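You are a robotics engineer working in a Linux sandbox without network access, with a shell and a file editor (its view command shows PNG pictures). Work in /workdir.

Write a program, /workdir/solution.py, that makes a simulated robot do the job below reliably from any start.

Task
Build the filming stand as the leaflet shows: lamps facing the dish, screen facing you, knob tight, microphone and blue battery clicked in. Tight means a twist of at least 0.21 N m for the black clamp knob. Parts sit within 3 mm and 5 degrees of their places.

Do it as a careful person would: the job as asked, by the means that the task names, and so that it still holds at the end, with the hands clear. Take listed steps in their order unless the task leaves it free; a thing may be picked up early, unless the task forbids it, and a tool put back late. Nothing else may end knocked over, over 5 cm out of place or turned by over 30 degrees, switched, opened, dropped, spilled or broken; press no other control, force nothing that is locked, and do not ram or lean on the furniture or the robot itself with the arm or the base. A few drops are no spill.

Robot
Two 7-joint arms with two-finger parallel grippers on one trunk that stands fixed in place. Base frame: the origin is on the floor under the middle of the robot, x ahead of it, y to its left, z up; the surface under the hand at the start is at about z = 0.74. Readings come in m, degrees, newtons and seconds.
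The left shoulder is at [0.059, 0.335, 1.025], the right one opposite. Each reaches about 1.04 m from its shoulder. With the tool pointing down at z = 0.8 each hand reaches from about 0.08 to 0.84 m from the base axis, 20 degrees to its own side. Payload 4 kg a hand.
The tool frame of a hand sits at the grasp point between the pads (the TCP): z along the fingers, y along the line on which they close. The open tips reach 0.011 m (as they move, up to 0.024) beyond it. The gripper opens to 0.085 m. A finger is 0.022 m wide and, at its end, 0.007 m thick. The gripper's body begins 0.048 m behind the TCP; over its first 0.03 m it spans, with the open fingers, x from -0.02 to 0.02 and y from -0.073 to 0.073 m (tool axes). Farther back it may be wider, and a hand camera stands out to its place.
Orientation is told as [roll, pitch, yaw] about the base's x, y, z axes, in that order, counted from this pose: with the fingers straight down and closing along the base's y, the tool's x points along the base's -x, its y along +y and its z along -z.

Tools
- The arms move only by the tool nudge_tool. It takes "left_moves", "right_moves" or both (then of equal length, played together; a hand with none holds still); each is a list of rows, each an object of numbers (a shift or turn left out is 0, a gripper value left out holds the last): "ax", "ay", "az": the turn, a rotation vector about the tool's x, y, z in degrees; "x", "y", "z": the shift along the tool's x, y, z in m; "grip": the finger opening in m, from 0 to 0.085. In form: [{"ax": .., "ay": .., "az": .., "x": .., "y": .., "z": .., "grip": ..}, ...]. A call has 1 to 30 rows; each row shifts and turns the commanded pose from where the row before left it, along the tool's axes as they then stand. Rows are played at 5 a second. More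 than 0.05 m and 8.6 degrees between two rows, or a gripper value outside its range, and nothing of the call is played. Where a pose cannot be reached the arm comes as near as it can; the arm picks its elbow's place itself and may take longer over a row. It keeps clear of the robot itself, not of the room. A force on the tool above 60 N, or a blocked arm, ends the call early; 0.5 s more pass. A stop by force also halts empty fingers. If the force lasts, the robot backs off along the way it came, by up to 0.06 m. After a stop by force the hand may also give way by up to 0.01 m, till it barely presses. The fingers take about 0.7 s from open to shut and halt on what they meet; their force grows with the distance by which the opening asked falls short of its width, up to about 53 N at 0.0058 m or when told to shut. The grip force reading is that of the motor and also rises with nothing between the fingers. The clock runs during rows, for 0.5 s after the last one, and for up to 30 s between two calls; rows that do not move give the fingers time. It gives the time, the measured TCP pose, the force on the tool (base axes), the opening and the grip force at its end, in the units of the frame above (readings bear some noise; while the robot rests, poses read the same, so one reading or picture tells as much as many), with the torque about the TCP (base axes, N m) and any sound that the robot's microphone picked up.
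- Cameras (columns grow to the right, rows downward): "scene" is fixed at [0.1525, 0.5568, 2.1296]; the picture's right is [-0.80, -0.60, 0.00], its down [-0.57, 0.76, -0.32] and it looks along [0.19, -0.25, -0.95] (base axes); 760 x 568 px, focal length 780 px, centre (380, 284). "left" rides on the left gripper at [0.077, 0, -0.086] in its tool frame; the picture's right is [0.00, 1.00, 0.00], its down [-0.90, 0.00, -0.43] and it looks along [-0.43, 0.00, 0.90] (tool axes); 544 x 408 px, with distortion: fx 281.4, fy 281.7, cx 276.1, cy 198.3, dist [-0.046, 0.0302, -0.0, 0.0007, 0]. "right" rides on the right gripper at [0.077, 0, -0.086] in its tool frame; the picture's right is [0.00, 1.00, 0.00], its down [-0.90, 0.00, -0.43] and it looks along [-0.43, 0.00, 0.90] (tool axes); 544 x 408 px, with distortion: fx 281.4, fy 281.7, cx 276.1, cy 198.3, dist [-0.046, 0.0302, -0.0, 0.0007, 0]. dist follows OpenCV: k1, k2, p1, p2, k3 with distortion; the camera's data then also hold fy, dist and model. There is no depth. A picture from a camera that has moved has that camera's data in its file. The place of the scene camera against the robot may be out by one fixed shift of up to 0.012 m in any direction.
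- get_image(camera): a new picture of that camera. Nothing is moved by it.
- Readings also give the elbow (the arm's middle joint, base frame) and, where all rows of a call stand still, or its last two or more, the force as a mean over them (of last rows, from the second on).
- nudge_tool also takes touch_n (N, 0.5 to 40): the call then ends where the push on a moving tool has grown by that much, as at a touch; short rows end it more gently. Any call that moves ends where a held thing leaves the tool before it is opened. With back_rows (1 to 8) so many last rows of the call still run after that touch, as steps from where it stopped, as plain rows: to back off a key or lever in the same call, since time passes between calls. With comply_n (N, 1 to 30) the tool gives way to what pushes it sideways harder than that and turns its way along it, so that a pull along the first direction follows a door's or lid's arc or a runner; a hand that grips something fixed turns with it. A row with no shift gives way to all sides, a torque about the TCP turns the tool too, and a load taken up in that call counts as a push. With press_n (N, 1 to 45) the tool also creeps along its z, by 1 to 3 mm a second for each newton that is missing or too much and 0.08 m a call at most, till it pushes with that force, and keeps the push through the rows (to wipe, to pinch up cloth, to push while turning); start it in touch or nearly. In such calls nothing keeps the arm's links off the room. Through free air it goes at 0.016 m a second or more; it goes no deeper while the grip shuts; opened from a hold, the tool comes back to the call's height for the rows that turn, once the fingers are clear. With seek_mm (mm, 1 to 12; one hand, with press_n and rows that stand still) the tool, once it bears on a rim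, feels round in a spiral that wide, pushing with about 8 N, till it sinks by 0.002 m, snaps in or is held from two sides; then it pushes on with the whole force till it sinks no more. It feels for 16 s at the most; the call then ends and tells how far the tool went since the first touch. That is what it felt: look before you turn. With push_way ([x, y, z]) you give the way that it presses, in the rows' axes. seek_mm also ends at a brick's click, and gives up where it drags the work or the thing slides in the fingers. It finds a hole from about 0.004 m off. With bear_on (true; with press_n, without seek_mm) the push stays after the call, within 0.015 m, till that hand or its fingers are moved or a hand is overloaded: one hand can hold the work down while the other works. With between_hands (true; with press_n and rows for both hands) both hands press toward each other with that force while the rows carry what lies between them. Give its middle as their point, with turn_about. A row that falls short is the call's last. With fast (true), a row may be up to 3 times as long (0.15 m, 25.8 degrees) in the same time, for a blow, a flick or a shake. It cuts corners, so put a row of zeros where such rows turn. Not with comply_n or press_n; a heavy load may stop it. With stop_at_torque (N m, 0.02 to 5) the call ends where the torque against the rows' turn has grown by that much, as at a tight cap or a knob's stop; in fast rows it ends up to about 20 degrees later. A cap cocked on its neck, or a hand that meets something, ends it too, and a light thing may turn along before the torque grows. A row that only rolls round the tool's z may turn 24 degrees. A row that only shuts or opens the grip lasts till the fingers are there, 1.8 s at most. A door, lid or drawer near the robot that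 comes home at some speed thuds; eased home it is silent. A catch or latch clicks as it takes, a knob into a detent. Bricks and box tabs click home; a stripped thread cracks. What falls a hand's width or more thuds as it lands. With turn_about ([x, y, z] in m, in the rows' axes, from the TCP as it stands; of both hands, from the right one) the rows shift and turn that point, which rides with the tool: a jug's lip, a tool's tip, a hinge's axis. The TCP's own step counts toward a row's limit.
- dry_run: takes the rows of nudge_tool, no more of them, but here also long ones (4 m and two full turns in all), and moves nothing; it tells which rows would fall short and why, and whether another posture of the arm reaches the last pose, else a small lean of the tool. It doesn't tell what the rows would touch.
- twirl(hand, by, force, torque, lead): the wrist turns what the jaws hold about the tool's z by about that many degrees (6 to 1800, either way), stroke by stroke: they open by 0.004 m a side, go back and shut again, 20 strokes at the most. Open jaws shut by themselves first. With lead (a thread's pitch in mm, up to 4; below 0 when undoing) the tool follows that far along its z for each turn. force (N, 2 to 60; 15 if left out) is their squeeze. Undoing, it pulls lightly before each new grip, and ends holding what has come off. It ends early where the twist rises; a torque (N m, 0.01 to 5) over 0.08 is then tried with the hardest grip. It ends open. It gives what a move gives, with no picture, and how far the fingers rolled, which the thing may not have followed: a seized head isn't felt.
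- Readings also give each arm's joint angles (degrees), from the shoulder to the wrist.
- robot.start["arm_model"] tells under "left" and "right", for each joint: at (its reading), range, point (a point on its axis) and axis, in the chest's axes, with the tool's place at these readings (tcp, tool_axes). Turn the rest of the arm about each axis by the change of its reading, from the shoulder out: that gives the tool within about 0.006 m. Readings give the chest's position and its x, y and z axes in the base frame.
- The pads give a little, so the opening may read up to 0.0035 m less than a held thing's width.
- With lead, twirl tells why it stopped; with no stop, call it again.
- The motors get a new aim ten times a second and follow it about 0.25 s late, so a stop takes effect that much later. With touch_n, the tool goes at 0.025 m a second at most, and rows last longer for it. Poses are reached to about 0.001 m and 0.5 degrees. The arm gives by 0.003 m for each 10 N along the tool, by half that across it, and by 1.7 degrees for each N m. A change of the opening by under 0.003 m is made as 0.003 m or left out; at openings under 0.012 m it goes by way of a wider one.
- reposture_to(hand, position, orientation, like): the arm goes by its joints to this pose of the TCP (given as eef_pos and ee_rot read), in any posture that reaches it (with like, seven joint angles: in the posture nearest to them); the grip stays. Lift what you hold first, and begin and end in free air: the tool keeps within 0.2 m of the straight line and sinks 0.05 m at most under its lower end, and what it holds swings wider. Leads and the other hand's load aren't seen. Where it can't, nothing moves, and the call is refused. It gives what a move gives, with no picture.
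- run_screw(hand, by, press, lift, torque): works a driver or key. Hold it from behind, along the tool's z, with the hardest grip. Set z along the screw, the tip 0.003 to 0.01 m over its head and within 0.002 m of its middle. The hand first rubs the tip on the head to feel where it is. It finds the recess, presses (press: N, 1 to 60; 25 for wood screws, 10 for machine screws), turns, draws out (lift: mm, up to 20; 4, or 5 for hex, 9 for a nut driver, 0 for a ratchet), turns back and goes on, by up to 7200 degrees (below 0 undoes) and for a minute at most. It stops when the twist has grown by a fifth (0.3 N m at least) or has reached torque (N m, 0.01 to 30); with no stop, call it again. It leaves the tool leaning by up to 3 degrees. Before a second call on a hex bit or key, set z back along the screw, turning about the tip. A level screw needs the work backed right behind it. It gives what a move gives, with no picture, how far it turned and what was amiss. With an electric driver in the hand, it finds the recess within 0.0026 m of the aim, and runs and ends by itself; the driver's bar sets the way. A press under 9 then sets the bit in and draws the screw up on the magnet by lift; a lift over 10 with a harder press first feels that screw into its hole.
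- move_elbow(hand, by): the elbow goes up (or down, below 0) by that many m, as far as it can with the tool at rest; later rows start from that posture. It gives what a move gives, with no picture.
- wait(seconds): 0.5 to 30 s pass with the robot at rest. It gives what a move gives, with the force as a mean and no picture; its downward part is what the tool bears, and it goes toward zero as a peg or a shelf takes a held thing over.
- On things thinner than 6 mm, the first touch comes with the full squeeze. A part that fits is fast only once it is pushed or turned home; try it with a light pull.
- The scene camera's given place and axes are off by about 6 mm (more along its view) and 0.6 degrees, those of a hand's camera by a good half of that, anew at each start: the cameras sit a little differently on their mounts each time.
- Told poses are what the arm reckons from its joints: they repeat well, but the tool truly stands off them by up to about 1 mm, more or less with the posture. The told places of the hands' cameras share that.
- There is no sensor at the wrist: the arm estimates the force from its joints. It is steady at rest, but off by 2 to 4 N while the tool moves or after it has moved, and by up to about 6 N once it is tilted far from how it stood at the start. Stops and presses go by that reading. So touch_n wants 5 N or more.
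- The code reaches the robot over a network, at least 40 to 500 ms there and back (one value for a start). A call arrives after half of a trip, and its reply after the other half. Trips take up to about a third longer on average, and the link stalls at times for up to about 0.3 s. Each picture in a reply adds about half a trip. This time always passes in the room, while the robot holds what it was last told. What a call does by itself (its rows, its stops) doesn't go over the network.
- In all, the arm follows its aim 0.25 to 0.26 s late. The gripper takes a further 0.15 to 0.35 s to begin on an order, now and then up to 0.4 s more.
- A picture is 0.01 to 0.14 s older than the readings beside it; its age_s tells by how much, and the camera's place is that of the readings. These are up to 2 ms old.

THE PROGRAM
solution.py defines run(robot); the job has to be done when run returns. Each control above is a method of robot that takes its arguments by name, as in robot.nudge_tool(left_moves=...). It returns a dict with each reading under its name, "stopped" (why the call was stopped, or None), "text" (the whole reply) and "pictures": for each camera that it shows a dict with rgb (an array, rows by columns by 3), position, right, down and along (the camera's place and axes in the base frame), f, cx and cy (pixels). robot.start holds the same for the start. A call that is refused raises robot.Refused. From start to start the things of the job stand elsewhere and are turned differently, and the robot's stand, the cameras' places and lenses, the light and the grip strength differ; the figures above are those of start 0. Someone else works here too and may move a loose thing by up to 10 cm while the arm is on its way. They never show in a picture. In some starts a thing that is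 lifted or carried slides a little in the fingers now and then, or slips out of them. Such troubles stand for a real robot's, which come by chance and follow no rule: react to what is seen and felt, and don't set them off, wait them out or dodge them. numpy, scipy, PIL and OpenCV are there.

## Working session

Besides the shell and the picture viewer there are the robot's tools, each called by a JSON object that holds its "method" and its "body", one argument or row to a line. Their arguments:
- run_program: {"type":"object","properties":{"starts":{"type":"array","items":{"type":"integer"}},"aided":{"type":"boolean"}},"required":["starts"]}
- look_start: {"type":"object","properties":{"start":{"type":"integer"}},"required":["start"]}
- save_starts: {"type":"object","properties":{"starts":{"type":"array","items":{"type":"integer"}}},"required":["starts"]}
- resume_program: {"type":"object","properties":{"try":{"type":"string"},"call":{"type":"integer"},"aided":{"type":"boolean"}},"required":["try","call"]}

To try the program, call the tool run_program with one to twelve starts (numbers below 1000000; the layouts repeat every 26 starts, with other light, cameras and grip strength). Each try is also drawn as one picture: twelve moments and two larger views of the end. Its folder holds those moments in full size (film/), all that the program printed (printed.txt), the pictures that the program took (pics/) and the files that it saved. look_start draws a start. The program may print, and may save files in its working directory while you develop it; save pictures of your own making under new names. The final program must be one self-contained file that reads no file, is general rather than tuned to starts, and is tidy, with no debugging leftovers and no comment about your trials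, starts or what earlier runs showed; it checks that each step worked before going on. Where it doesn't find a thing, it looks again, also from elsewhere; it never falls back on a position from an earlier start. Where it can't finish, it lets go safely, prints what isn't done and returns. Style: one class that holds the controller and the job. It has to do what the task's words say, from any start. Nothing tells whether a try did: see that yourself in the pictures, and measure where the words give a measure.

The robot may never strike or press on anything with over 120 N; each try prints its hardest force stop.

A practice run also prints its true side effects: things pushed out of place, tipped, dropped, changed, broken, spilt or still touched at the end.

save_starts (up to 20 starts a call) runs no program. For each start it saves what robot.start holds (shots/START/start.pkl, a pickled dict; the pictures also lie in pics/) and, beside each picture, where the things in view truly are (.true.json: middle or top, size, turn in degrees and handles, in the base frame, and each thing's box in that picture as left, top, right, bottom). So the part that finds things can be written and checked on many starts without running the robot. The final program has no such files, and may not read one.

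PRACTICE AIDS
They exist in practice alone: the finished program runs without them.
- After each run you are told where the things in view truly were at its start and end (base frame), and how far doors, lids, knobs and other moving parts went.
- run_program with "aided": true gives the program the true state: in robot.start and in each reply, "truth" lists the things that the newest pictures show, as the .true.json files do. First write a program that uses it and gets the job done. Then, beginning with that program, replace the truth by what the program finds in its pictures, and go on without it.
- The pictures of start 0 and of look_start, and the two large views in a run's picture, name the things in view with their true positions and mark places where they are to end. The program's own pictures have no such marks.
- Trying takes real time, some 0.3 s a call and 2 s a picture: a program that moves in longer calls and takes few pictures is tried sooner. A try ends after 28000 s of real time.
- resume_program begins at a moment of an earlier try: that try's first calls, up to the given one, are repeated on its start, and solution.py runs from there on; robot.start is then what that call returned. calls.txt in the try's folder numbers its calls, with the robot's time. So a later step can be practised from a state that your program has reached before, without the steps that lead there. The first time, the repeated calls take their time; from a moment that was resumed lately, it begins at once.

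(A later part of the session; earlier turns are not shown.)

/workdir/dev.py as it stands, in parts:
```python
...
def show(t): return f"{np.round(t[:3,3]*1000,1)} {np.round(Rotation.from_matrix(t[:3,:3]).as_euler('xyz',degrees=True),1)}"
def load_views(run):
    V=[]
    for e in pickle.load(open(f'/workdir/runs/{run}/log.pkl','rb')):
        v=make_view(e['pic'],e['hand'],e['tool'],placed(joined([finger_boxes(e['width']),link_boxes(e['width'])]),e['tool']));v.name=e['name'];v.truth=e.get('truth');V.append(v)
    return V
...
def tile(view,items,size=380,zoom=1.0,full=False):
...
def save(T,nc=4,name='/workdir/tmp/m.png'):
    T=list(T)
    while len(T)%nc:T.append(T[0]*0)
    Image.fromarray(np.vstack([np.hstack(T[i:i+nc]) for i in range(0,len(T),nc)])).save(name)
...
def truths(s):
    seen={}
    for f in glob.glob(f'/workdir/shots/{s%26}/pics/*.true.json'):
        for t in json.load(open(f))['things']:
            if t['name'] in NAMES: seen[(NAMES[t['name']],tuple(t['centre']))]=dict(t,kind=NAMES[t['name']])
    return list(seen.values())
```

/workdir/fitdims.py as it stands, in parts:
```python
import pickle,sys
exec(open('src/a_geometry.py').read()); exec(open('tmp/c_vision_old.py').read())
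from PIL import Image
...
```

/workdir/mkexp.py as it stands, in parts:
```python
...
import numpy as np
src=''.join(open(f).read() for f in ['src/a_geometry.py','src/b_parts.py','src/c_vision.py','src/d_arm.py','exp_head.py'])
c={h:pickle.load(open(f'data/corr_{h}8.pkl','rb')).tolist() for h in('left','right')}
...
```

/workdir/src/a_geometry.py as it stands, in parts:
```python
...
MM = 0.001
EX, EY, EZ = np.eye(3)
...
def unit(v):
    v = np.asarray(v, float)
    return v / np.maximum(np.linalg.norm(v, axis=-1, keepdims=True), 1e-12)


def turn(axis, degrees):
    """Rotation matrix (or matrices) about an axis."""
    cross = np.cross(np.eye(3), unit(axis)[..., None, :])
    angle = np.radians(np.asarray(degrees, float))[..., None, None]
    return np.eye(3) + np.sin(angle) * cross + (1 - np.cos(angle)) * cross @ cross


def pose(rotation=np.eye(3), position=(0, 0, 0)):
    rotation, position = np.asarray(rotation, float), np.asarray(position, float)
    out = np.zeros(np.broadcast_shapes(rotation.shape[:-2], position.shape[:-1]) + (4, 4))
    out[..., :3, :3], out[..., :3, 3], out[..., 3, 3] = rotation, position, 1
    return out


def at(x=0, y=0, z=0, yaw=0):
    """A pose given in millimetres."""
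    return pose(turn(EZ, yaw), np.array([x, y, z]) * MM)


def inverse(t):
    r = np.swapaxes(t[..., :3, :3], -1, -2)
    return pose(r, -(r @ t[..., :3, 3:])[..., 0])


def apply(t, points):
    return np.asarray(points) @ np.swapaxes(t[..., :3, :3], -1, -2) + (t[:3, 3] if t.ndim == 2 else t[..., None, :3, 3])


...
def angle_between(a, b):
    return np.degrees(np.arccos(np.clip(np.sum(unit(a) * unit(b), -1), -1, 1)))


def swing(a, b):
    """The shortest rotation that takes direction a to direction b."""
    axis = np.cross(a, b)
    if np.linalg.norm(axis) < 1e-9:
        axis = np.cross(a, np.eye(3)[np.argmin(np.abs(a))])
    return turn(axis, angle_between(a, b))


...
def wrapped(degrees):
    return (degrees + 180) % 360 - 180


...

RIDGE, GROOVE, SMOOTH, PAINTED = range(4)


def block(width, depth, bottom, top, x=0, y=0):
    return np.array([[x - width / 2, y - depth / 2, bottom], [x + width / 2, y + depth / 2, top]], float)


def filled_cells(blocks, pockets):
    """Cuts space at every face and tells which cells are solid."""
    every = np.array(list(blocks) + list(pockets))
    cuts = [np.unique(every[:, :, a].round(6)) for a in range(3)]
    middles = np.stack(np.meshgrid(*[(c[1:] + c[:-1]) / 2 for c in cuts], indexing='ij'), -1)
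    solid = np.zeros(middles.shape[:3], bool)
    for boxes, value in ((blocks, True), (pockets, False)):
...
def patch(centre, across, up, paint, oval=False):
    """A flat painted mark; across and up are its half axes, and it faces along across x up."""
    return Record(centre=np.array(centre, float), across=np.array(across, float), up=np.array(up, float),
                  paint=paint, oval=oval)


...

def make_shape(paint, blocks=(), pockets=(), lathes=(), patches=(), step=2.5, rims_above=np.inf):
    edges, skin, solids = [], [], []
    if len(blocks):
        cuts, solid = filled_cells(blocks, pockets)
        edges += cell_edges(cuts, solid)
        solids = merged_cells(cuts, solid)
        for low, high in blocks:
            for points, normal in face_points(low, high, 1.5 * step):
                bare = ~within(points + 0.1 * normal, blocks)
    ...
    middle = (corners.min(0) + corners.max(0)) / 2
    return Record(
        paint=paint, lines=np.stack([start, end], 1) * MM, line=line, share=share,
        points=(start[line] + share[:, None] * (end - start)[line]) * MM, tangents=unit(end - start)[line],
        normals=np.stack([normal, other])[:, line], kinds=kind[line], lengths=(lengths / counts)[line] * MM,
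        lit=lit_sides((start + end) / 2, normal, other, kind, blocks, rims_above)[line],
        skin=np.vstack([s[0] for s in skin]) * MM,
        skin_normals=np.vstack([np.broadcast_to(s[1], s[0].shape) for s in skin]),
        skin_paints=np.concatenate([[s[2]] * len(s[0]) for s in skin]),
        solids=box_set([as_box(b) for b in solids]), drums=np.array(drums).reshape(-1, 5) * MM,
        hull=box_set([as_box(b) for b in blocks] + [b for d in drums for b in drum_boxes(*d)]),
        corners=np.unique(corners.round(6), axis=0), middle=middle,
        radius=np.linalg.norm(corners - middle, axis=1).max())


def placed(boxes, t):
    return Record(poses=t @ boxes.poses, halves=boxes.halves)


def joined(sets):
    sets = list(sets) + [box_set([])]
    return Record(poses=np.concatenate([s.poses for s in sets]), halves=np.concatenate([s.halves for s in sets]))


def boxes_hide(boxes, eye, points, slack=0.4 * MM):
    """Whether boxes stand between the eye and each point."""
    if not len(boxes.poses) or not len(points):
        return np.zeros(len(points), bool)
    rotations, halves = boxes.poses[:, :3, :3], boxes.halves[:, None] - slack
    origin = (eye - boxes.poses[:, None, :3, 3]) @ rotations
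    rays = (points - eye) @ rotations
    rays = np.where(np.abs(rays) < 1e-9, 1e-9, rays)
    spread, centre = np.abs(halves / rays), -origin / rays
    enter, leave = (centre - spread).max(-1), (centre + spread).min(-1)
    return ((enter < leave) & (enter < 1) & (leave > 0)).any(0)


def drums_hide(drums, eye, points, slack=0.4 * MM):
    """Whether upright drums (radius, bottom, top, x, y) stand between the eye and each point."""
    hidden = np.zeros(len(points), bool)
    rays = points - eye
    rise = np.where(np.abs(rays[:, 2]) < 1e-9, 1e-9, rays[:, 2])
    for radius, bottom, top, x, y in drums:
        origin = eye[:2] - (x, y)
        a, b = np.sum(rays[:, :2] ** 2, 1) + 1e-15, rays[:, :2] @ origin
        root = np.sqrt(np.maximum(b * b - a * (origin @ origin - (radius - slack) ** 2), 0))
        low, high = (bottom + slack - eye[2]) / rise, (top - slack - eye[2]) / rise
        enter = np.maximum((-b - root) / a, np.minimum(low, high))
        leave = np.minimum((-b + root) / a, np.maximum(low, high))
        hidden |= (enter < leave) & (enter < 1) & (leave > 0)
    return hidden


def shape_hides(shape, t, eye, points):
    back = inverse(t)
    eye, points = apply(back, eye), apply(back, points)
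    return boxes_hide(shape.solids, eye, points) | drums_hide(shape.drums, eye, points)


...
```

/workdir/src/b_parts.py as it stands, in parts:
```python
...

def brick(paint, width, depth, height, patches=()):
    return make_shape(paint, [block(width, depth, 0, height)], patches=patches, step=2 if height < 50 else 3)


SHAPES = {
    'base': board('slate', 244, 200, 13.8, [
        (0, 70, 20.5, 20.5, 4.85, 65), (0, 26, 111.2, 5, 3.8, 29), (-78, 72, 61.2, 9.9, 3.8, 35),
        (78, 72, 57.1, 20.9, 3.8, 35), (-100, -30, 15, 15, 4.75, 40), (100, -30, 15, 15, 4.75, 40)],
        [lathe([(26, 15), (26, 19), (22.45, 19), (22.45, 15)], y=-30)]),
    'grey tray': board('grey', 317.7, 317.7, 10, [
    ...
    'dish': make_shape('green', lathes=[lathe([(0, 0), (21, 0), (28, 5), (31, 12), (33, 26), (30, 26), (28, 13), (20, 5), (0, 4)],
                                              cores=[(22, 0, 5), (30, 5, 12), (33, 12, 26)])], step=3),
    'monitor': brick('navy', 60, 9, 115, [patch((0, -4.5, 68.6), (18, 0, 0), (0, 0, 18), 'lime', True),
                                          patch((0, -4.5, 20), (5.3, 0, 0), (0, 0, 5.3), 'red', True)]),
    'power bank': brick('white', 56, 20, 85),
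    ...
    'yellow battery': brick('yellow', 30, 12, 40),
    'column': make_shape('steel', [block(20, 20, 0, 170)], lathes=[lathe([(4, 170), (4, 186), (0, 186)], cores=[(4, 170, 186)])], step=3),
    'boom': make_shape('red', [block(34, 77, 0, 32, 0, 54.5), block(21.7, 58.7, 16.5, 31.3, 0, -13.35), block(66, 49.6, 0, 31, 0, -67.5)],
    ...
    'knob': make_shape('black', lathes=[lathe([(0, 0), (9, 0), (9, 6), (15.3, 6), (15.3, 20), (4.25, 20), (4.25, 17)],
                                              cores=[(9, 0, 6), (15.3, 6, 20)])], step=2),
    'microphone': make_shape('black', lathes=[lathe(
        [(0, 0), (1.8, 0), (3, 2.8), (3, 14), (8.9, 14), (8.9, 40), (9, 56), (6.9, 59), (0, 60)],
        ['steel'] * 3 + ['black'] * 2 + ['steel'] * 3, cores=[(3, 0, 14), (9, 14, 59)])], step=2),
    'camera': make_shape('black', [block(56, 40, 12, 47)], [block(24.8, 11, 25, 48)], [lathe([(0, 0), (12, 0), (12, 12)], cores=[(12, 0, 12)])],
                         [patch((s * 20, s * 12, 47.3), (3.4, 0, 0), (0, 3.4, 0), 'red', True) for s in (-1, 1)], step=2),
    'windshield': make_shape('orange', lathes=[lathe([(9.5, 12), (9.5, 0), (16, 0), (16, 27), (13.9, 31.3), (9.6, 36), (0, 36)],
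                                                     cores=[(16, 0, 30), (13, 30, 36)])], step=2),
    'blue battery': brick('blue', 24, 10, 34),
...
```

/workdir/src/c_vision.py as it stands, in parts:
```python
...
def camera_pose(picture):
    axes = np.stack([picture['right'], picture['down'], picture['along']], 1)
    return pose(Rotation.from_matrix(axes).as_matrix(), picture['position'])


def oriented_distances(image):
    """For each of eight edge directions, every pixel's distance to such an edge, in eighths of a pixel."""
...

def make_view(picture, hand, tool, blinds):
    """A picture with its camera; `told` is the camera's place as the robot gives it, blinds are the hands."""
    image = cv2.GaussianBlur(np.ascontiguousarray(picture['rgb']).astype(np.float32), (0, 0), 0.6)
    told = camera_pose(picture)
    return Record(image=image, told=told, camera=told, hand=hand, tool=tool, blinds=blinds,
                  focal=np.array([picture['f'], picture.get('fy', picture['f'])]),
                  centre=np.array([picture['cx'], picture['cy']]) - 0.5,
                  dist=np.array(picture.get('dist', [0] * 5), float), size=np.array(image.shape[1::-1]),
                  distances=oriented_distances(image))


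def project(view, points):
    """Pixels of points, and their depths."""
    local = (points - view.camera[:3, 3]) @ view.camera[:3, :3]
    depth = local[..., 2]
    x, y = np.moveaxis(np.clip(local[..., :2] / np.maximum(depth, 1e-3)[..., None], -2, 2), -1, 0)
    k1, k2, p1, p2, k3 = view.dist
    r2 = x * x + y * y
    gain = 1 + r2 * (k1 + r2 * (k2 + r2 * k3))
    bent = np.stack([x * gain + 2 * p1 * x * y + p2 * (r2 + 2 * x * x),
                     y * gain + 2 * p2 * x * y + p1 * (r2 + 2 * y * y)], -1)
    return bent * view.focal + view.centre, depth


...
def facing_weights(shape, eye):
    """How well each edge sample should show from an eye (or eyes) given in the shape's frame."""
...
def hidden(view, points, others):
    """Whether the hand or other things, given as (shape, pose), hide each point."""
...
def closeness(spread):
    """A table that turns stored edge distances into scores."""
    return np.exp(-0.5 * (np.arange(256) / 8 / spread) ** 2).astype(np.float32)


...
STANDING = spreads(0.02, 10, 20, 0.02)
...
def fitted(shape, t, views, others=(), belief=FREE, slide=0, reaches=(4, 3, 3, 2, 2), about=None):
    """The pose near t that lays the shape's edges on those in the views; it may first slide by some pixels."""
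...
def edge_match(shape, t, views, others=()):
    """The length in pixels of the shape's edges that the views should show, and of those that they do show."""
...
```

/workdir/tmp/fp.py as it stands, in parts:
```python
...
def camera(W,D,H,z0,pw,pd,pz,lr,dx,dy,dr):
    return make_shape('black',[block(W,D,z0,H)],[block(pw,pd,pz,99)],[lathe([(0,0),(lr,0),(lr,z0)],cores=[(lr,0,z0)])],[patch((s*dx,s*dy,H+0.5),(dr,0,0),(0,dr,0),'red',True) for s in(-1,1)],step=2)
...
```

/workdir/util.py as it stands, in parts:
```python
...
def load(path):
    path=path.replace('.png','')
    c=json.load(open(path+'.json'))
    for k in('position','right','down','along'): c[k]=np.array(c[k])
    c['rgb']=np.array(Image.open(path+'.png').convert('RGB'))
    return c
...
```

```bash
cd /workdir && python - <<'E'
import re
s=open('src/c_vision.py').read()
old=s[s.index("def make_view("):s.index("def project(")]
new='''def colour_tones(image):
    """Every pixel's hue, saturation and value as one index, with the table's wood brought to a set brightness."""
    hue, _, value = cv2.split(cv2.cvtColor(image, cv2.COLOR_RGB2HSV))
    saturation = (value - image.min(-1)) / (value + 15)
    wood = value[(hue > 20) & (hue < 34) & (saturation > 0.31) & (saturation < 0.46)]
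    gain = np.clip(150 / np.median(wood), 0.75, 1.25) if len(wood) > 3000 else 1
    levels = [(hue * 64 / 360).astype(int) % 64, (saturation * 32).astype(int), np.minimum(value * gain / 8, 31).astype(int)]
    return np.ravel_multi_index(levels, (64, 32, 32)).astype(np.uint16)


def paint_table(hues, saturations, values):
    """For every tone, how well it goes with a paint (0 to 1)."""
    def inside(x, ends, soft):
        return np.exp(-0.5 * (np.maximum(np.abs(x - np.mean(ends)) - np.ptp(ends) / 2, 0) / soft) ** 2)

    hue, saturation, value = (np.indices((64, 32, 32)).reshape(3, -1) + 0.5) * [[360 / 64], [1 / 32], [8]]
    hue = np.mean(hues) + wrapped(hue - np.mean(hues))
    return inside(hue, hues, 4) * inside(saturation, saturations, 0.035) * inside(value, values, 0.09 * value + 2)


PAINT_TABLES = np.array([paint_table(*ranges) for ranges in PAINTS.values()], np.float32)
CELL = 4


def pixel_rays(view, pixels):
    """The points at unit depth that pixels look at."""
    matrix = np.array([[view.focal[0], 0, view.centre[0]], [0, view.focal[1], view.centre[1]], [0, 0, 1]])
    flat = cv2.undistortPoints(np.reshape(pixels, (-1, 1, 2)).astype(float), matrix, view.dist)[:, 0]
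    return apply(view.camera, np.c_[flat, np.ones(len(flat))])


def blind_depths(view):
    """For each cell of a few pixels, the depth at which a hand blocks the sight."""
    cells = np.indices(view.size[::-1] // CELL)[::-1].transpose(1, 2, 0)
    shares = box_entries(view.blinds, view.camera[:3, 3], pixel_rays(view, (cells + 0.5) * CELL), -1 * MM)
    return shares.reshape(cells.shape[:2]).astype(np.float32)


def make_view(picture, hand, tool, blinds, correction=np.eye(4)):
    """A picture with its camera; `told` is the camera's place as the robot gives it, blinds are the hands."""
    image = cv2.GaussianBlur(np.ascontiguousarray(picture['rgb']).astype(np.float32), (0, 0), 0.6)
    told = camera_pose(picture)
    view = Record(image=image, told=told, camera=told @ correction, hand=hand, tool=tool, blinds=blinds,
                  focal=np.array([picture['f'], picture.get('fy', picture['f'])]),
                  centre=np.array([picture['cx'], picture['cy']]) - 0.5,
                  dist=np.array(picture.get('dist', [0] * 5), float), size=np.array(image.shape[1::-1]),
                  distances=oriented_distances(image), tones=colour_tones(image))
    view.blind_depths = blind_depths(view)
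    return view


'''
s=s.replace(old,new)
open('src/c_vision.py','w').write(s)
s=open('src/a_geometry.py').read()
old=s[s.index("def boxes_hide("):s.index("def drums_hide(")]
new='''def box_entries(boxes, eye, points, slack):
    """For each point, the share of the way from the eye at which the line of sight first enters a box."""
    if not len(boxes.poses) or not len(points):
        return np.full(len(points), np.inf)
    rotations, halves = boxes.poses[:, :3, :3], boxes.halves[..., None] - slack
    origin = np.swapaxes((eye - boxes.poses[:, None, :3, 3]) @ rotations, 1, 2)
    rays = np.swapaxes(rotations, 1, 2) @ (points - eye).T
    rays = np.where(np.abs(rays) < 1e-9, 1e-9, rays)
    spread, centre = np.abs(halves / rays), -origin / rays
    enter, leave = (centre - spread).max(1), (centre + spread).min(1)
    return np.where((enter < leave) & (leave > 0), enter, np.inf).min(0)


def boxes_hide(boxes, eye, points, slack=0.4 * MM):
    """Whether boxes stand between the eye and each point."""
    return box_entries(boxes, eye, points, slack) < 1


'''
s=s.replace(old,new)
s=s.replace("skin_paints=np.concatenate([[s[2]] * len(s[0]) for s in skin]),","skin_paints=np.concatenate([[list(PAINTS).index(s[2])] * len(s[0]) for s in skin]),")
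s=s.replace('''RIDGE, GROOVE, SMOOTH, PAINTED = range(4)
''','''RIDGE, GROOVE, SMOOTH, PAINTED = range(4)
ANY_HUE = (0, 360)
PAINTS = {  # ranges of hue, saturation and value
    'black': (ANY_HUE, (0, 0.16), (0, 66)), 'slate': (ANY_HUE, (0, 0.08), (50, 112)),
    'graphite': (ANY_HUE, (0, 0.11), (62, 135)), 'grey': (ANY_HUE, (0, 0.07), (118, 195)),
    'steel': (ANY_HUE, (0, 0.14), (105, 235)), 'white': (ANY_HUE, (0, 0.16), (175, 256)),
    'beige': ((31, 46), (0.17, 0.3), (150, 240)), 'cream': ((32, 56), (0.14, 0.5), (110, 256)),
    'red': ((-10, 8), (0.5, 1), (50, 256)), 'orange': ((13, 26), (0.6, 1), (90, 256)),
    'yellow': ((43, 58), (0.5, 1), (110, 256)), 'lime': ((70, 100), (0.3, 1), (90, 256)),
    'green': ((85, 160), (0.13, 0.55), (60, 230)), 'blue': ((205, 228), (0.45, 1), (100, 256)),
    'navy': ((200, 235), (0.2, 0.8), (50, 170)),
}
''')
open('src/a_geometry.py','w').write(s)
E
cat > src/c_z_search.py <<'E'


# ---------------------------------------------------------------------------------------------
# Finding things: colours say roughly where, then many poses are tried against the pictures.
# ---------------------------------------------------------------------------------------------

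def sphere_points(count):
    heights = 1 - 2 * (np.arange(count) + 0.5) / count
    return turn(EZ, 137.508 * np.arange(count)) @ EX * np.sqrt(1 - heights ** 2)[:, None] + heights[:, None] * EZ


SIGHTS = sphere_points(240).astype(np.float32)
CHANCE = np.random.default_rng(0)


def spaced(weights, count):
    total = np.cumsum(weights)
    return np.searchsorted(total, (np.arange(count) + 0.5) / count * total[-1])


def aspects(shape):
    """For each line of sight, a fixed number of the edge and skin samples that the shape shows along it."""
    if not hasattr(shape, 'aspects'):
        count, rows = 48 if shape.radius < 0.08 else 120, []
        for sight in SIGHTS:
            eye = shape.middle + max(0.3, 3 * shape.radius) * sight
            lengths = facing_weights(shape, eye) * shape.lengths * np.sqrt(1.001 - (shape.tangents @ sight) ** 2)
            lengths[lengths > 0] *= ~shape_hides(shape, np.eye(4), eye, shape.points[lengths > 0])
            areas = np.maximum(shape.skin_normals @ sight, 0)
            areas[areas > 0] *= ~boxes_hide(shape.solids, eye, shape.skin[areas > 0])
            edges, skin = spaced(lengths, count), spaced(areas, count)
            rows.append((np.vstack([shape.points[edges], shape.skin[skin]]).T, shape.tangents[edges].T,
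                         shape.skin_paints[skin], lengths.sum(), areas.sum()))
        points, tangents, paints, lengths, areas = map(np.array, zip(*rows))
        shape.aspects = Record(points=points.astype(np.float32), tangents=tangents.astype(np.float32), paints=paints,
                               lengths=lengths / lengths.mean(), areas=areas / areas.mean(), count=count)
    return shape.aspects


def lookups(view, x, y, depth):
    """Rows and columns for coordinates in the camera's frame, and whether the view shows these points."""
    x, y = x / np.maximum(depth, 1e-3), y / np.maximum(depth, 1e-3)
    square = np.minimum(x * x + y * y, 4)
    gain = 1 + square * (float(view.dist[0]) + square * float(view.dist[1]))
    column, row = [(v * gain * float(f) + float(c + 0.5)).astype(np.int32) for v, f, c in zip((x, y), view.focal, view.centre)]
    shown = (depth > 0.02) & (column >= 0) & (column < view.size[0]) & (row >= 0) & (row < view.size[1])
    row, column = row * shown, column * shown
    return row, column, shown & (depth < view.blind_depths[row // CELL, column // CELL])


def pose_scores(shape, poses, views, blur):
    """How well each pose goes with the views, by edges (within `blur` metres) and by colours; up to about 1 each."""
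    table, totals, weight = aspects(shape), np.zeros((2, len(poses))), np.full(len(poses), 0.3)
    count = table.count
    for view in views:
        local = (inverse(view.camera) @ poses).astype(np.float32)
        r, p = local[:, :3, :3], local[:, :3, 3:]
        aspect = np.argmax((-(np.swapaxes(p, 1, 2) @ r)[:, 0] - shape.middle.astype(np.float32)) @ SIGHTS.T, 1)
        x, y, depth = np.swapaxes(r @ table.points[aspect] + p, 0, 1)
        row, column, shown = lookups(view, x, y, depth)
        tx, ty, tz = np.swapaxes(r @ table.tangents[aspect], 0, 1)
        bins = np.round(np.arctan2(ty * depth[:, :count] - y[:, :count] * tz, tx * depth[:, :count] - x[:, :count] * tz)
                        * np.float32(8 / np.pi)).astype(np.int32) & 7
        spread = np.hypot(1, blur * view.focal[0] / max(np.linalg.norm(p[0]), 0.1))
        edges = closeness(spread)[view.distances[bins, row[:, :count], column[:, :count]]]
        colours = PAINT_TABLES[table.paints[aspect], view.tones[row[:, count:], column[:, count:]]]
        totals[0] += table.lengths[aspect] * np.mean((edges - 0.3) * shown[:, :count], 1) / 0.7
        totals[1] += table.areas[aspect] * np.mean((colours - 0.5) * shown[:, count:], 1) / 0.5
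        weight += shown.mean(1)
    return totals / weight.max()


def colour_votes(views, paint, points):
    """The share of the views in which each point lies on a paint."""
    total, count = np.zeros(len(points)), np.full(len(points), 0.7)
    for view in views:
        row, column, shown = lookups(view, *apply(inverse(view.camera), points).T.astype(np.float32))
        total += PAINT_TABLES[list(PAINTS).index(paint), view.tones[row, column]] * shown
        count += shown
    return total / count


def colour_spots(views, shape, low, high, taken):
    """Places between two corners where the views agree on a spot of the shape's paint, the likeliest first."""
    step = np.clip(shape.radius / 6, 0.005, 0.012)
    grid = np.stack(np.meshgrid(*[np.arange(a, b + 1e-6, s) for a, b, s in zip(low, high, (step, step, 0.011))], indexing='ij'), -1)
    votes = colour_votes(views, shape.paint, grid.reshape(-1, 3)).reshape(grid.shape[:3]) ** 2
    for t, half in zip(taken.poses, taken.halves):
        near = np.abs(grid[:, 0, 0, 0] - t[0, 3]) < np.linalg.norm(half) + 0.005
        votes[near] *= (np.abs((grid[near] - t[:3, 3]) @ t[:3, :3]) > half + 0.004).any(-1)
    width = 0.4 * shape.radius / step
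    field = (cv2.GaussianBlur(votes, (0, 0), width) - 0.7 * cv2.GaussianBlur(votes, (0, 0), 2.5 * width)).reshape(votes.shape)
    first = field.max()
    while field.max() > max(0.25 * first, 0.01):
        spot = grid[np.unravel_index(np.argmax(field), field.shape)]
        field[np.linalg.norm(grid[:, :, 0, :2] - spot[:2], axis=-1) < max(0.8 * shape.radius, 0.02)] = 0
        yield spot


def best_views(views, point, most):
    """Those views that show a point best."""
    def worth(view):
        probes = point + 0.012 * np.vstack([np.eye(3), -np.eye(3)])
        return lookups(view, *apply(inverse(view.camera), probes).T)[2].mean() ** 2 / np.linalg.norm(view.camera[:3, 3] - point)

    worths = np.array([worth(view) for view in views])
    return [views[k] for k in np.argsort(-worths)[:most] if worths[k] > 0]


def pose_distances(shape, poses, t):
    """How far poses are from t, in metres at the shape's rim; what looks the same counts as the same."""
    shift = np.linalg.norm(apply(poses, shape.middle[None])[:, 0] - apply(t, shape.middle), axis=-1)
    traces = np.einsum('nij,kij->nk', poses[:, :3, :3], t[:3, :3] @ shape.symmetries[:, :3, :3]).max(1)
    return shift + shape.radius * np.sqrt(np.maximum(3 - traces, 0))


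def best_distinct(shape, poses, scores, apart, count):
    left, chosen = np.argsort(-scores)[:40 * count], []
    while len(left) and len(chosen) < count:
        chosen.append(left[0])
        left = left[pose_distances(shape, poses[left], poses[left[0]]) > apart]
    return poses[chosen]


def scattered(shape, poses, count, size, freedom):
    """Copies of the poses, turned and shifted at random by about `size` metres along the free axes."""
    poses = np.repeat(poses, count, 0)
    changes = CHANCE.normal(size=(len(poses), 6)) * size * CHANCE.uniform(0.2, 1.2, (len(poses), 1)) @ freedom
    changes[::count] = 0
    r = Rotation.from_rotvec(changes[:, :3] * 1.3 / shape.radius).as_matrix() @ poses[:, :3, :3]
    return pose(r, apply(poses, shape.middle[None])[:, 0] + changes[:, 3:] - r @ shape.middle)


ON_TABLE, ANYHOW = np.diag([0.0, 0, 1, 1, 1, 0]), np.eye(6)


def narrowed(shape, poses, views, size, freedom, count=4):
    """The few best poses that a search with ever smaller steps reaches from the given ones."""
    for keep in (40, 30, 22, 16, 12, 8, 6, count):
        scores = pose_scores(shape, poses, views, 0.6 * size).sum(0)
        best = best_distinct(shape, poses, scores, 0.3 * shape.radius, keep)
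        poses, size = scattered(shape, best, 500 // keep, size, freedom), max(0.7 * size, 0.7 * MM)
    return best


def first_guesses(shape, spot, floors):
    """Poses round a spot: lying on each face at each of the floors' heights, and leaning or tumbled."""
    yaws = turn(EZ, np.arange(0, 360, 12 if shape.radius < 0.08 else 6))
    faces = np.array([swing(way, EZ) for way in (EZ, -EZ, EX, -EX, EY, -EY)])
    guesses = []
    for face, floor in itertools.product(faces, floors):
        middle = np.r_[spot[:2], floor - ((shape.corners - shape.middle) @ face[2]).min()]
        guesses.append(pose(yaws @ face, middle - yaws @ face @ shape.middle))
    guesses = np.concatenate(guesses)
    level = scattered(shape, guesses, 1500 // len(guesses) + 1, 0.2 * shape.radius, np.diag([0.0, 0, 0.3, 1, 1, 0]))
    leaning = scattered(shape, guesses, 1500 // len(guesses) + 1, 0.2 * shape.radius, np.diag([1.6, 1.6, 0.3, 0.7, 0.7, 0.5]))
    return np.concatenate([level, leaning])


def judged(shape, t, views, others=()):
    """The evidence for a pose, and the shares of its edges and of its colours that the views bear out."""
    due, found = edge_match(shape, t, views, others)
    shown = matching = 0
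    for view in views:
        eye = view.camera[:3, 3]
        points = apply(t, shape.skin)
        areas = np.sum(unit(eye - points) * (shape.skin_normals @ t[:3, :3].T), 1)
        row, column, seen = lookups(view, *apply(inverse(view.camera), points).T)
        index = np.nonzero(seen & (areas > 0))[0]
        index = index[::len(index) // 250 + 1]
        index = index[~hidden(view, points[index], others) & ~boxes_hide(placed(shape.solids, t), eye, points[index])]
        shown += areas[index].sum()
        matching += areas[index] @ PAINT_TABLES[shape.skin_paints[index], view.tones[row[index], column[index]]]
    edges, colours = found / (due + 20), matching / (shown + 1)
    return Record(pose=t, due=due, edges=edges, colours=colours, evidence=(found - 0.25 * due) * colours)
E
python - <<'E'
s=open('/workdir/src/a_geometry.py').read()
s=s.replace("step=2.5, rims_above=np.inf):","step=2.5, rims_above=np.inf, folds=1, reversible=False):")
s=s.replace("""    return Record(
        paint=paint, lines""","""    turns = turn(EZ, np.arange(folds) * 360 / folds)
    turns = np.concatenate([turns, turn(EY, 180) @ turns]) if reversible else turns
    return Record(
        symmetries=pose(turns, middle - turns @ middle), folds=folds,
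        paint=paint, lines""")
open('/workdir/src/a_geometry.py','w').write(s)
s=open('/workdir/src/b_parts.py').read()
s=s.replace("""def brick(paint, width, depth, height, patches=()):
    return make_shape(paint, [block(width, depth, 0, height)], patches=patches, step=2 if height < 50 else 3)
""","""def brick(paint, width, depth, height):
    return make_shape(paint, [block(width, depth, 0, height)], step=2 if height < 50 else 3,
                      folds=4 if width == depth else 2, reversible=True)


ROUND = 24
""")
s=s.replace("""    'monitor': brick('navy', 60, 9, 115, [patch((0, -4.5, 68.6), (18, 0, 0), (0, 0, 18), 'lime', True),
                                          patch((0, -4.5, 20), (5.3, 0, 0), (0, 0, 5.3), 'red', True)]),""","""    'monitor': make_shape('navy', [block(60, 9, 0, 115)], step=3, patches=[
        patch((0, -4.5, 68.6), (18, 0, 0), (0, 0, 18), 'lime', True), patch((0, -4.5, 20), (5.3, 0, 0), (0, 0, 5.3), 'red', True)]),""")
s=s.replace("(33, 12, 26)])], step=3)","(33, 12, 26)])], step=3, folds=ROUND)")
s=s.replace("cores=[(4, 170, 186)])], step=3)","cores=[(4, 170, 186)])], step=3, folds=4)")
s=s.replace("(15.3, 6, 20)])], step=2)","(15.3, 6, 20)])], step=2, folds=ROUND)")
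s=s.replace("(9, 14, 59)])], step=2)","(9, 14, 59)])], step=2, folds=ROUND)")
s=s.replace("(13, 30, 36)])], step=2)","(13, 30, 36)])], step=2, folds=ROUND)")
s=s.replace("for s in (-1, 1)], step=2)","for s in (-1, 1)], step=2, folds=2)")
open('/workdir/src/b_parts.py','w').write(s)
E
cat > tmp/det.py <<'E'
from dev import *
import dev
CAL=pickle.load(open('data/cal.pkl','rb'));s=int(sys.argv[1])
t0=time.time();V=load_views(f'012_start{s}');M,F=CAL[s];print('views',time.time()-t0)
for v in V: v.camera=v.told@M[v.hand];v.blind_depths=blind_depths(v)
known=[(SHAPES[k],t) for k,t in zip(('base','grey tray','beige tray'),F)];T=[]
TR=truths(s)
for t in TR:
    if t['kind'] in('card','monitor','stalk','column','diffuser'):
        sh=SHAPES[t['kind']];known.append((sh,pose(turn(EZ,t['yaw']),[*t['centre'][:2],0.75])))
for kind in ['boom','dish','power bank','windshield','yellow battery','yellow battery','blue battery','head','head','camera','microphone','knob']:
    sh=SHAPES[kind];t0=time.time();aspects(sh);t1=time.time()
    taken=joined(placed(a.hull,b) for a,b in known);res=[]
    for k,spot in zip(range(4),colour_spots(V,sh,(0.25,-0.65,0.747),(0.95,0.72,0.747+min(sh.radius*1.3,0.05)),taken)):
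        if k==0:t2=time.time()
        vs=best_views(V,spot,8)
        if len(vs)<2: continue
        best=narrowed(sh,first_guesses(sh,spot,(0.74,0.75)),vs,0.2*sh.radius,ANYHOW)
        J=[judged(sh,fitted(sh,t,vs,known),vs,known) for t in best];J.sort(key=lambda j:-j.evidence);J[0].vs=vs;J[0].alt=[round(j.evidence) for j in J];res.append(J[0])
        if J[0].edges>0.55 and J[0].colours>0.7: break
    if not res: print(kind,'none');continue
    j=max(res,key=lambda j:j.edges*j.colours);c=apply(j.pose,sh.middle)
    e=min([np.linalg.norm(c-t['centre']) for t in TR if t['kind']==kind],default=0)
    print(f"{kind:14s} t {t1-t0:.1f} {t2-t1:.1f} {time.time()-t2:.1f} err {e*1000:.1f} c {np.round((c-[0,0,.74])*1000)} tilt {angle_between(j.pose[:3,2],EZ):.0f}",j.alt,' | '.join(f'{r.edges:.2f} {r.colours:.2f}' for r in res))
    T+=[tile(v,[(sh,j.pose)],size=200) for v in j.vs[:2]];known.append((sh,j.pose))
save(T,8)
E
python tmp/det.py 35
```

```text
views 2.073432683944702
boom           t 0.2 0.0 1.4 err 0.9 c [533. 455.  27.] tilt 1 [2763, 846, 481, 210] 0.71 0.91
dish           t 0.1 0.1 0.4 err 0.7 c [512. 270.  23.] tilt 0 [1068, 606, 576, 392] 0.80 0.82
power bank     t 0.0 0.2 1.8 err 228.0 c [657. 495.   0.] tilt 96 [13, 7, -109, -134] 0.06 0.98 | 0.26 0.98 | 0.24 0.81 | 0.24 0.97
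windshield     t 0.1 0.6 0.4 err 1.0 c [ 647. -120.   29.] tilt 2 [276, 273, 217, 215] 0.57 0.85
yellow battery t 0.0 0.4 0.7 err 1.1 c [676. -50.   6.] tilt 89 [798, 763, 762, 508] 0.75 0.93
yellow battery t 0.0 0.3 0.5 err 1.3 c [676. -51.   7.] tilt 86 [742, 616, 503, 441] 0.74 0.96
blue battery   t 0.0 0.3 0.4 err 0.0 c [ 769. -300.   15.] tilt 89 [376, 371, 337, 270] 0.77 0.78
head           t 0.2 0.1 1.9 err 224.8 c [601. 106.  -3.] tilt 91 [44, -52, -82, -140] 0.28 0.98 | 0.11 0.99 | 0.32 0.69 | 0.18 1.00
head           t 0.0 0.2 2.7 err 244.1 c [ 576. -441.   19.] tilt 97 [258, 217, 67, 22] 0.15 1.00 | 0.16 0.98 | 0.18 0.97 | 0.41 0.65
camera         t 0.1 0.3 1.5 err 616.7 c [774. 143.  24.] tilt 179 [329, 26, -8, -18] 0.42 0.86 | 0.23 0.98 | 0.26 0.98 | 0.18 0.98
microphone     t 0.1 0.7 1.3 err 0.0 c [255. 179.  20.] tilt 140 [11, 9, 9, 1] 0.14 0.86 | 0.22 0.83 | 0.29 0.96 | 0.22 0.96
knob           t 0.0 0.7 2.0 err 0.0 c [646. 144.  14.] tilt 22 [5, -18, -31, -32] 0.17 0.96 | 0.12 0.98 | 0.12 0.94 | 0.25 0.88
```

```bash
cd /workdir && python - <<'E'
s=open('src/c_z_search.py').read()
old=s[s.index("def colour_votes("):s.index("def best_views(")]
new='''def paint_map(view, paint, known):
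    """How well each pixel goes with a paint, less what the known things, given as (shape, pose), account for."""
    explained = np.zeros(view.tones.shape, np.float32)
    for shape, t in known:
        if PAINT_TABLES[list(PAINTS).index(paint)] @ shape.tones > 1:
            row, column, shown = lookups(view, *apply(inverse(view.camera) @ t, shape.skin).T)
            cover = np.zeros(view.blind_depths.shape, np.uint8)
            cover[row[shown] // CELL, column[shown] // CELL] = 1
            cover = cv2.dilate(cover, np.ones((3, 3), np.uint8)).repeat(CELL, 0).repeat(CELL, 1)
            explained = np.maximum(explained, cover * shape.tones[view.tones])
    return PAINT_TABLES[list(PAINTS).index(paint), view.tones] * (1 - explained)


def colour_spots(views, shape, low, high, known):
    """Places between two corners where the views agree on a spot of the shape's paint, the likeliest first."""
    step = np.clip(shape.radius / 6, 0.005, 0.012)
    grid = np.stack(np.meshgrid(*[np.arange(a, b + 1e-6, s) for a, b, s in zip(low, high, (step, step, 0.011))], indexing='ij'), -1)
    total, count = np.zeros(grid.shape[:3]), np.full(grid.shape[:3], 0.7)
    for view in views:
        row, column, shown = lookups(view, *np.moveaxis(apply(inverse(view.camera), grid).astype(np.float32), -1, 0))
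        total += paint_map(view, shape.paint, known)[row, column] * shown
        count += shown
    votes, width = (total / count) ** 2, 0.4 * shape.radius / step
    field = (cv2.GaussianBlur(votes, (0, 0), width) - 0.7 * cv2.GaussianBlur(votes, (0, 0), 2.5 * width)).reshape(votes.shape)
    first = field.max()
    while field.max() > max(0.15 * first, 0.005):
        spot = grid[np.unravel_index(np.argmax(field), field.shape)]
        field[np.linalg.norm(grid[:, :, 0, :2] - spot[:2], axis=-1) < max(0.8 * shape.radius, 0.02)] = 0
        yield spot


'''
s=s.replace(old,new)
open('src/c_z_search.py','w').write(s)
s=open('src/c_vision.py').read()
i=s.index("def paint_table(");j=s.index("CELL = 4")
tab=s[i:j];s=s[:i]+s[j:]
open('src/c_vision.py','w').write(s)
s=open('src/a_geometry.py').read()
s=s.replace("def block(width",tab.rstrip()+"\n\n\ndef block(width",1)
s=s.replace("folds=1, reversible=False):","folds=1, reversible=False,\n               printed=False):")
s=s.replace("""    return Record(
        symmetries""","""    paints = np.concatenate([[list(PAINTS).index(s[2])] * len(s[0]) for s in skin])
    tones = PAINT_TABLES[np.unique(paints)].max(0).reshape(-1, 32)
    shaded = np.maximum(tones, tones[:, np.minimum(np.arange(32) * 1.25, 31).astype(int)]).ravel()
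    return Record(
        tones=np.maximum(shaded, printed), symmetries""")
s=s.replace("skin_paints=np.concatenate([[list(PAINTS).index(s[2])] * len(s[0]) for s in skin]),","skin_paints=paints,")
open('src/a_geometry.py','w').write(s)
s=open('src/b_parts.py').read()
s=s.replace("    'card':","    'leaflet': make_shape('white', [block(417, 4, 0, 297)], step=5, printed=True),\n    'card':")
open('src/b_parts.py','w').write(s)
E
cat > tmp/fur.py <<'E'
from dev import *
LAY=pickle.load(open('data/lay.pkl','rb'));T=[];out={}
for s in(26,27,29,35):
    V=load_views(f'012_start{s}');H=V[:4];known=[];tr=dict(zip(('base','grey tray','beige tray'),(*LAY[s%26][:2],LAY[s%26][2][0])))
    for kind in('beige tray','grey tray','base','leaflet'):
        sh=SHAPES[kind];t0=time.time();res=[];face=turn(EX,-30) if kind=='leaflet' else np.eye(3)
        z=0.74-((sh.corners-sh.middle)@face[2]).min();zs=z if kind=='leaflet' else 0.752
        for k,spot in zip(range(3),colour_spots(H,sh,(0.3,-0.7,zs),(1.1,0.8,zs),known)):
            R=turn(EZ,np.arange(0,360,5))@face;g=pose(R,np.r_[spot[:2],z]-R@sh.middle)
            g=scattered(sh,g,20,0.25*sh.radius,np.diag([0,0,0.1,1,1,0]))
            best=narrowed(sh,g,H,0.15*sh.radius,ON_TABLE)
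            J=[judged(sh,fitted(sh,t,H,known,STANDING,4),H,known) for t in best];sc=pose_scores(sh,best,H,0.004)
            print('   ',kind,spot,sc[0],sc[1],[round(j.evidence) for j in J],show(best[0]));res.append((sc.sum(0).max(),best[np.argmax(sc.sum(0))]))
        t=max(res,key=lambda r:r[0])[1];known.append((sh,t));print(s,kind,'%.1f'%(time.time()-t0),show(inverse(tr[kind])@t) if kind in tr else show(t))
    T+=[tile(v,known,full=True) for v in H[1:]];out[s]=known[-1][1]
save(T,3);pickle.dump(out,open('data/leaf.pkl','wb'))
E
python tmp/fur.py
```

```text
    beige tray [ 0.48 -0.12  0.75] [0.88 0.42 0.44] [0.8  0.86 0.75] [390, -161, -105] [ 496.5 -134.2  740. ] [  0.    0.  -91.3]
    beige tray [ 0.3  -0.15  0.75] [0.86 0.44 0.29] [0.81 0.73 0.78] [389, -77, -127] [ 496.8 -133.1  740. ] [  0.    0.  -92.2]
    beige tray [ 0.59 -0.27  0.75] [0.88 0.41 0.38 0.29] [0.83 0.86 0.79 0.8 ] [386, -160, -31, -117] [ 496.9 -135.6  740. ] [  0.    0.  -91.5]
26 beige tray 1.8 [3.5 5.7 0. ] [ 0.   0.  -0.5]
    grey tray [0.47 0.44 0.75] [0.77 0.3  0.34 0.26] [0.77 0.66 0.67 0.67] [144, 9, -144, -153] [481.  491.3 740. ] [  0.    0.  -91.5]
    grey tray [0.3  0.51 0.75] [0.82 0.3  0.35 0.3 ] [0.74 0.69 0.66 0.66] [330, 10, -130, -134] [479.2 491.5 740. ] [  0.    0.  -90.9]
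    grey tray [0.6  0.57 0.75] [0.76 0.32 0.28] [0.78 0.66 0.68] [212, -124, -131] [482.5 491.7 740. ] [  0.    0.  -91.4]
26 grey tray 1.6 [-1.5 -3.8  0. ] [ 0.   0.  -0.9]
    base [0.54 0.16 0.75] [0.9  0.33 0.39 0.06] [1.14 1.06 0.98 1.09] [724, -612, -618, -747] [533.2 176.4 740. ] [  0.    0.  -84.8]
    base [0.49 0.28 0.75] [0.94 0.07 0.31] [1.2  1.2  1.12] [812, -818, -611] [533.1 178.4 740. ] [  0.    0.  -84.9]
    base [0.49 0.04 0.75] [0.88 0.37 0.05] [1.14 0.98 1.11] [825, -782, -723] [532.5 178.  740. ] [  0.    0.  -84.9]
26 base 2.3 [ 0.1 -5.9  0. ] [0.  0.  0.1]
    leaflet [0.74 0.06 0.87] [0.52 0.18 0.4 ] [0.75 0.76 0.57] [272, -36, -8] [718.8  95.2 741. ] [-30.    0.  -97.1]
    leaflet [0.82 0.25 0.87] [0.45 0.45 0.14] [0.74 0.6  0.73] [58, -9, -53] [717.2  94.5 741. ] [-30.   0. -91.]
    leaflet [ 0.49 -0.7   0.87] [0.34 0.25 0.22] [0.92 0.87 0.85] [117, 91, 96] [ 458.8 -630.1  741. ] [-30.    0.  178.8]
26 leaflet 1.3 [718.8  95.2 741. ] [-30.    0.  -97.1]
    beige tray [ 0.52 -0.22  0.75] [0.87 0.37 0.32 0.29] [0.99 1.   1.01 1.  ] [1107, 237, 248, -99] [ 483.  -223.9  740. ] [  0.    0.  -90.5]
    beige tray [ 0.35 -0.29  0.75] [0.92 0.38 0.33 0.29] [0.98 0.98 1.01 1.  ] [1096, 237, 208, -15] [ 481.1 -224.7  740. ] [  0.    0.  -90.8]
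    beige tray [ 0.37 -0.11  0.75] [0.91 0.39 0.28] [0.98 0.99 1.01] [1090, 233, 25] [ 481.6 -224.9  740. ] [  0.    0.  -89.7]
27 beige tray 2.4 [-5.3 -1.9  0. ] [ 0.   0.  -0.8]
    grey tray [0.48 0.36 0.75] [0.92 0.28 0.26 0.36] [0.63 0.68 0.6  0.51] [359, -86, -36, -167] [475.9 395.9 740. ] [  0.    0.  -94.4]
    grey tray [0.3  0.37 0.75] [0.98 0.28 0.27 0.34] [0.55 0.67 0.56 0.52] [306, -27, -26, -109] [475.5 394.  740. ] [  0.    0.  -92.7]
    grey tray [0.61 0.49 0.75] [0.9  0.27 0.27 0.35] [0.61 0.64 0.58 0.53] [350, -61, -119, -96] [477.5 397.  740. ] [  0.    0.  -94.4]
27 grey tray 2.2 [-0.4 -2.8  0. ] [ 0.   0.  -0.4]
    base [0.46 0.07 0.75] [0.96 0.51 0.37] [1.21 0.98 0.97] [829, -497, -568] [430.6  75.3 740. ] [0.  0.  7.2]
    base [0.32 0.07 0.75] [0.99 0.41] [1.25 1.11] [562, -580] [433.   75.2 740. ] [0.  0.  8.8]
    base [0.53 0.18 0.75] [1.   0.3  0.36] [1.27 1.12 0.98] [671, -531, -537] [431.5  76.7 740. ] [0.  0.  7.6]
27 base 3.0 [-1.6 -0.1  0. ] [0.  0.  0.6]
    leaflet [0.77 0.04 0.87] [0.65 0.2  0.32 0.37] [0.92 0.96 0.79 0.72] [515, -20, 54, 18] [770.   13.4 741. ] [-30.    0.  -87.1]
    leaflet [0.3  0.56 0.87] [ 0.1  -0.07  0.04  0.09] [0.59 0.73 0.6  0.49] [-18, -107, -38, 18] [287.6 380.9 741. ] [-30.    0.  -27.8]
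    leaflet [ 0.5  -0.7   0.87] [0.3  0.25 0.15 0.26] [0.51 0.5  0.61 0.42] [106, 127, -26, 114] [ 464.2 -728.6  741. ] [-30.   0. 179.]
27 leaflet 1.5 [770.   13.4 741. ] [-30.    0.  -87.1]
    beige tray [ 0.62 -0.23  0.75] [0.91 0.29 0.27 0.22] [0.92 0.89 0.9  0.87] [274, -107, -128, -61] [ 632.3 -244.2  740. ] [  0.    0.  -85.5]
    beige tray [ 0.77 -0.12  0.75] [0.9  0.29 0.27 0.26] [0.93 0.89 0.89 0.9 ] [306, -118, -46, -117] [ 633.5 -243.7  740. ] [  0.    0.  -86.2]
    beige tray [ 0.52 -0.38  0.75] [0.89 0.3  0.24 0.24] [0.93 0.87 0.92 0.87] [298, -120, -116, -84] [ 633.3 -244.9  740. ] [  0.    0.  -85.7]
29 beige tray 1.8 [2.8 0.9 0. ] [0.  0.  0.5]
    grey tray [0.61 0.37 0.75] [0.94 0.61 0.47 0.37] [0.38 0.36 0.33 0.39] [325, 123, 81, 23] [631.9 389.1 740. ] [  0.    0.  -89.7]
    grey tray [ 0.3  -0.42  0.75] [0.2  0.13 0.16 0.12] [0.6  0.55 0.46 0.5 ] [-130, -35, -41, -85] [ 272.4 -407.4  740. ] [0.  0.  2.1]
    grey tray [0.54 0.54 0.75] [0.95 0.59 0.48 0.37] [0.41 0.38 0.34 0.43] [396, 97, 75, 23] [632.6 388.8 740. ] [  0.   0. -90.]
29 grey tray 1.7 [ 1.2 -0.4  0. ] [ 0.  0. -0.]
    base [0.66 0.08 0.75] [1.11 0.18 0.42 0.39] [1.08 1.09 0.95 0.93] [975, -589, -437, -362] [668.   77.4 740. ] [  0.    0.  -89.8]
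    base [0.71 0.2  0.75] [1.14 0.49 0.4 ] [1.1  1.   0.97] [964, -243, -435] [667.9  79.5 740. ] [  0.    0.  -89.7]
    base [ 0.61 -0.04  0.75] [1.12 0.44 0.39 0.18] [1.08 0.93 0.95 1.11] [959, -374, -426, -578] [667.8  79.7 740. ] [  0.    0.  -89.6]
29 base 1.9 [ 0.5 -0.1  0. ] [0.  0.  0.3]
    leaflet [0.3  0.4  0.87] [ 0.31  0.25  0.02 -0.08] [0.75 0.76 0.86 0.9 ] [158, 20, -54, -52] [425.6 406.4 741. ] [-30.   -0.   89.4]
    leaflet [0.44 0.56 0.87] [-0.15  0.21 -0.06  0.41] [1.23 0.86 1.08 0.64] [-58, 122, -38, 176] [430.1 392.8 741. ] [-30.    0.   42.2]
    leaflet [ 0.3  -0.41  0.87] [0.35 0.25 0.08 0.15] [0.49 0.42 0.51 0.4 ] [12, 125, -9, -62] [ 429.7 -330.6  741. ] [-30.    0.   90.1]
29 leaflet 1.5 [430.1 392.8 741. ] [-30.    0.   42.2]
    beige tray [ 0.7  -0.22  0.75] [0.94 0.45 0.34] [0.68 0.69 0.74] [413, -88, -253] [ 669.2 -230.5  740. ] [  0.   0. -91.]
    beige tray [ 0.55 -0.33  0.75] [0.92 0.43 0.44 0.45] [0.66 0.7  0.69 0.65] [419, -87, -48, -67] [ 668.9 -230.3  740. ] [  0.    0.  -90.9]
    beige tray [ 0.53 -0.15  0.75] [0.91 0.42 0.44 0.43] [0.66 0.68 0.63 0.63] [416, -63, -79, -157] [ 668.7 -230.4  740. ] [  0.    0.  -91.2]
35 beige tray 1.9 [-1.5 -3.1  0. ] [0. 0. 0.]
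    grey tray [0.62 0.37 0.75] [0.85 0.47 0.46] [0.32 0.33 0.3 ] [469, 290, 259] [669.5 375.1 740. ] [  0.    0.  -95.5]
    grey tray [ 0.3  -0.41  0.75] [0.18 0.28 0.05 0.04] [0.51 0.43 0.51 0.47] [14, -163, -139, -105] [ 313.7 -394.9  740. ] [ 0.   0.  90.1]
    grey tray [0.72 0.21 0.75] [0.82 0.47 0.37 0.45] [0.31 0.35 0.34 0.29] [435, 282, 216, 133] [668.  376.5 740. ] [  0.    0.  -94.8]
35 grey tray 1.7 [2.6 0.6 0. ] [ 0.   0.  -0.5]
    base [0.7  0.07 0.75] [1.09 0.5  0.18] [1.06 0.88 0.98] [1991, -292, -242] [697.1  75.7 740. ] [0.  0.  1.4]
    base [0.58 0.12 0.75] [1.08 0.52 0.19] [1.08 0.87 0.97] [1987, -313, -216] [698.1  76.1 740. ] [0. 0. 2.]
    base [0.82 0.12 0.75] [1.1  0.18 0.4 ] [1.08 0.99 0.86] [1983, -227, -76] [698.2  76.1 740. ] [0.  0.  2.1]
35 base 1.8 [-0.8 -1.8  0. ] [0.  0.  0.1]
    leaflet [0.3  0.3  0.87] [0.21 0.3  0.25 0.08] [0.65 0.6  0.6  0.7 ] [229, 210, 123, -83] [402.7 284.9 741. ] [-30.    0.   89.7]
    leaflet [0.32 0.5  0.87] [ 0.26  0.38  0.12 -0.09] [0.84 0.76 0.78 0.96] [234, 212, -10, -126] [403.2 283.9 741. ] [-30.    0.   89.8]
    leaflet [ 0.3  -0.4   0.87] [0.14 0.26 0.2 ] [0.59 0.41 0.38] [-169, -133, 24] [ 470.8 -256.9  741. ] [-30.    0.   89.1]
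35 leaflet 1.5 [465.8 365.4 741. ] [-30.  -0.  89.]
```

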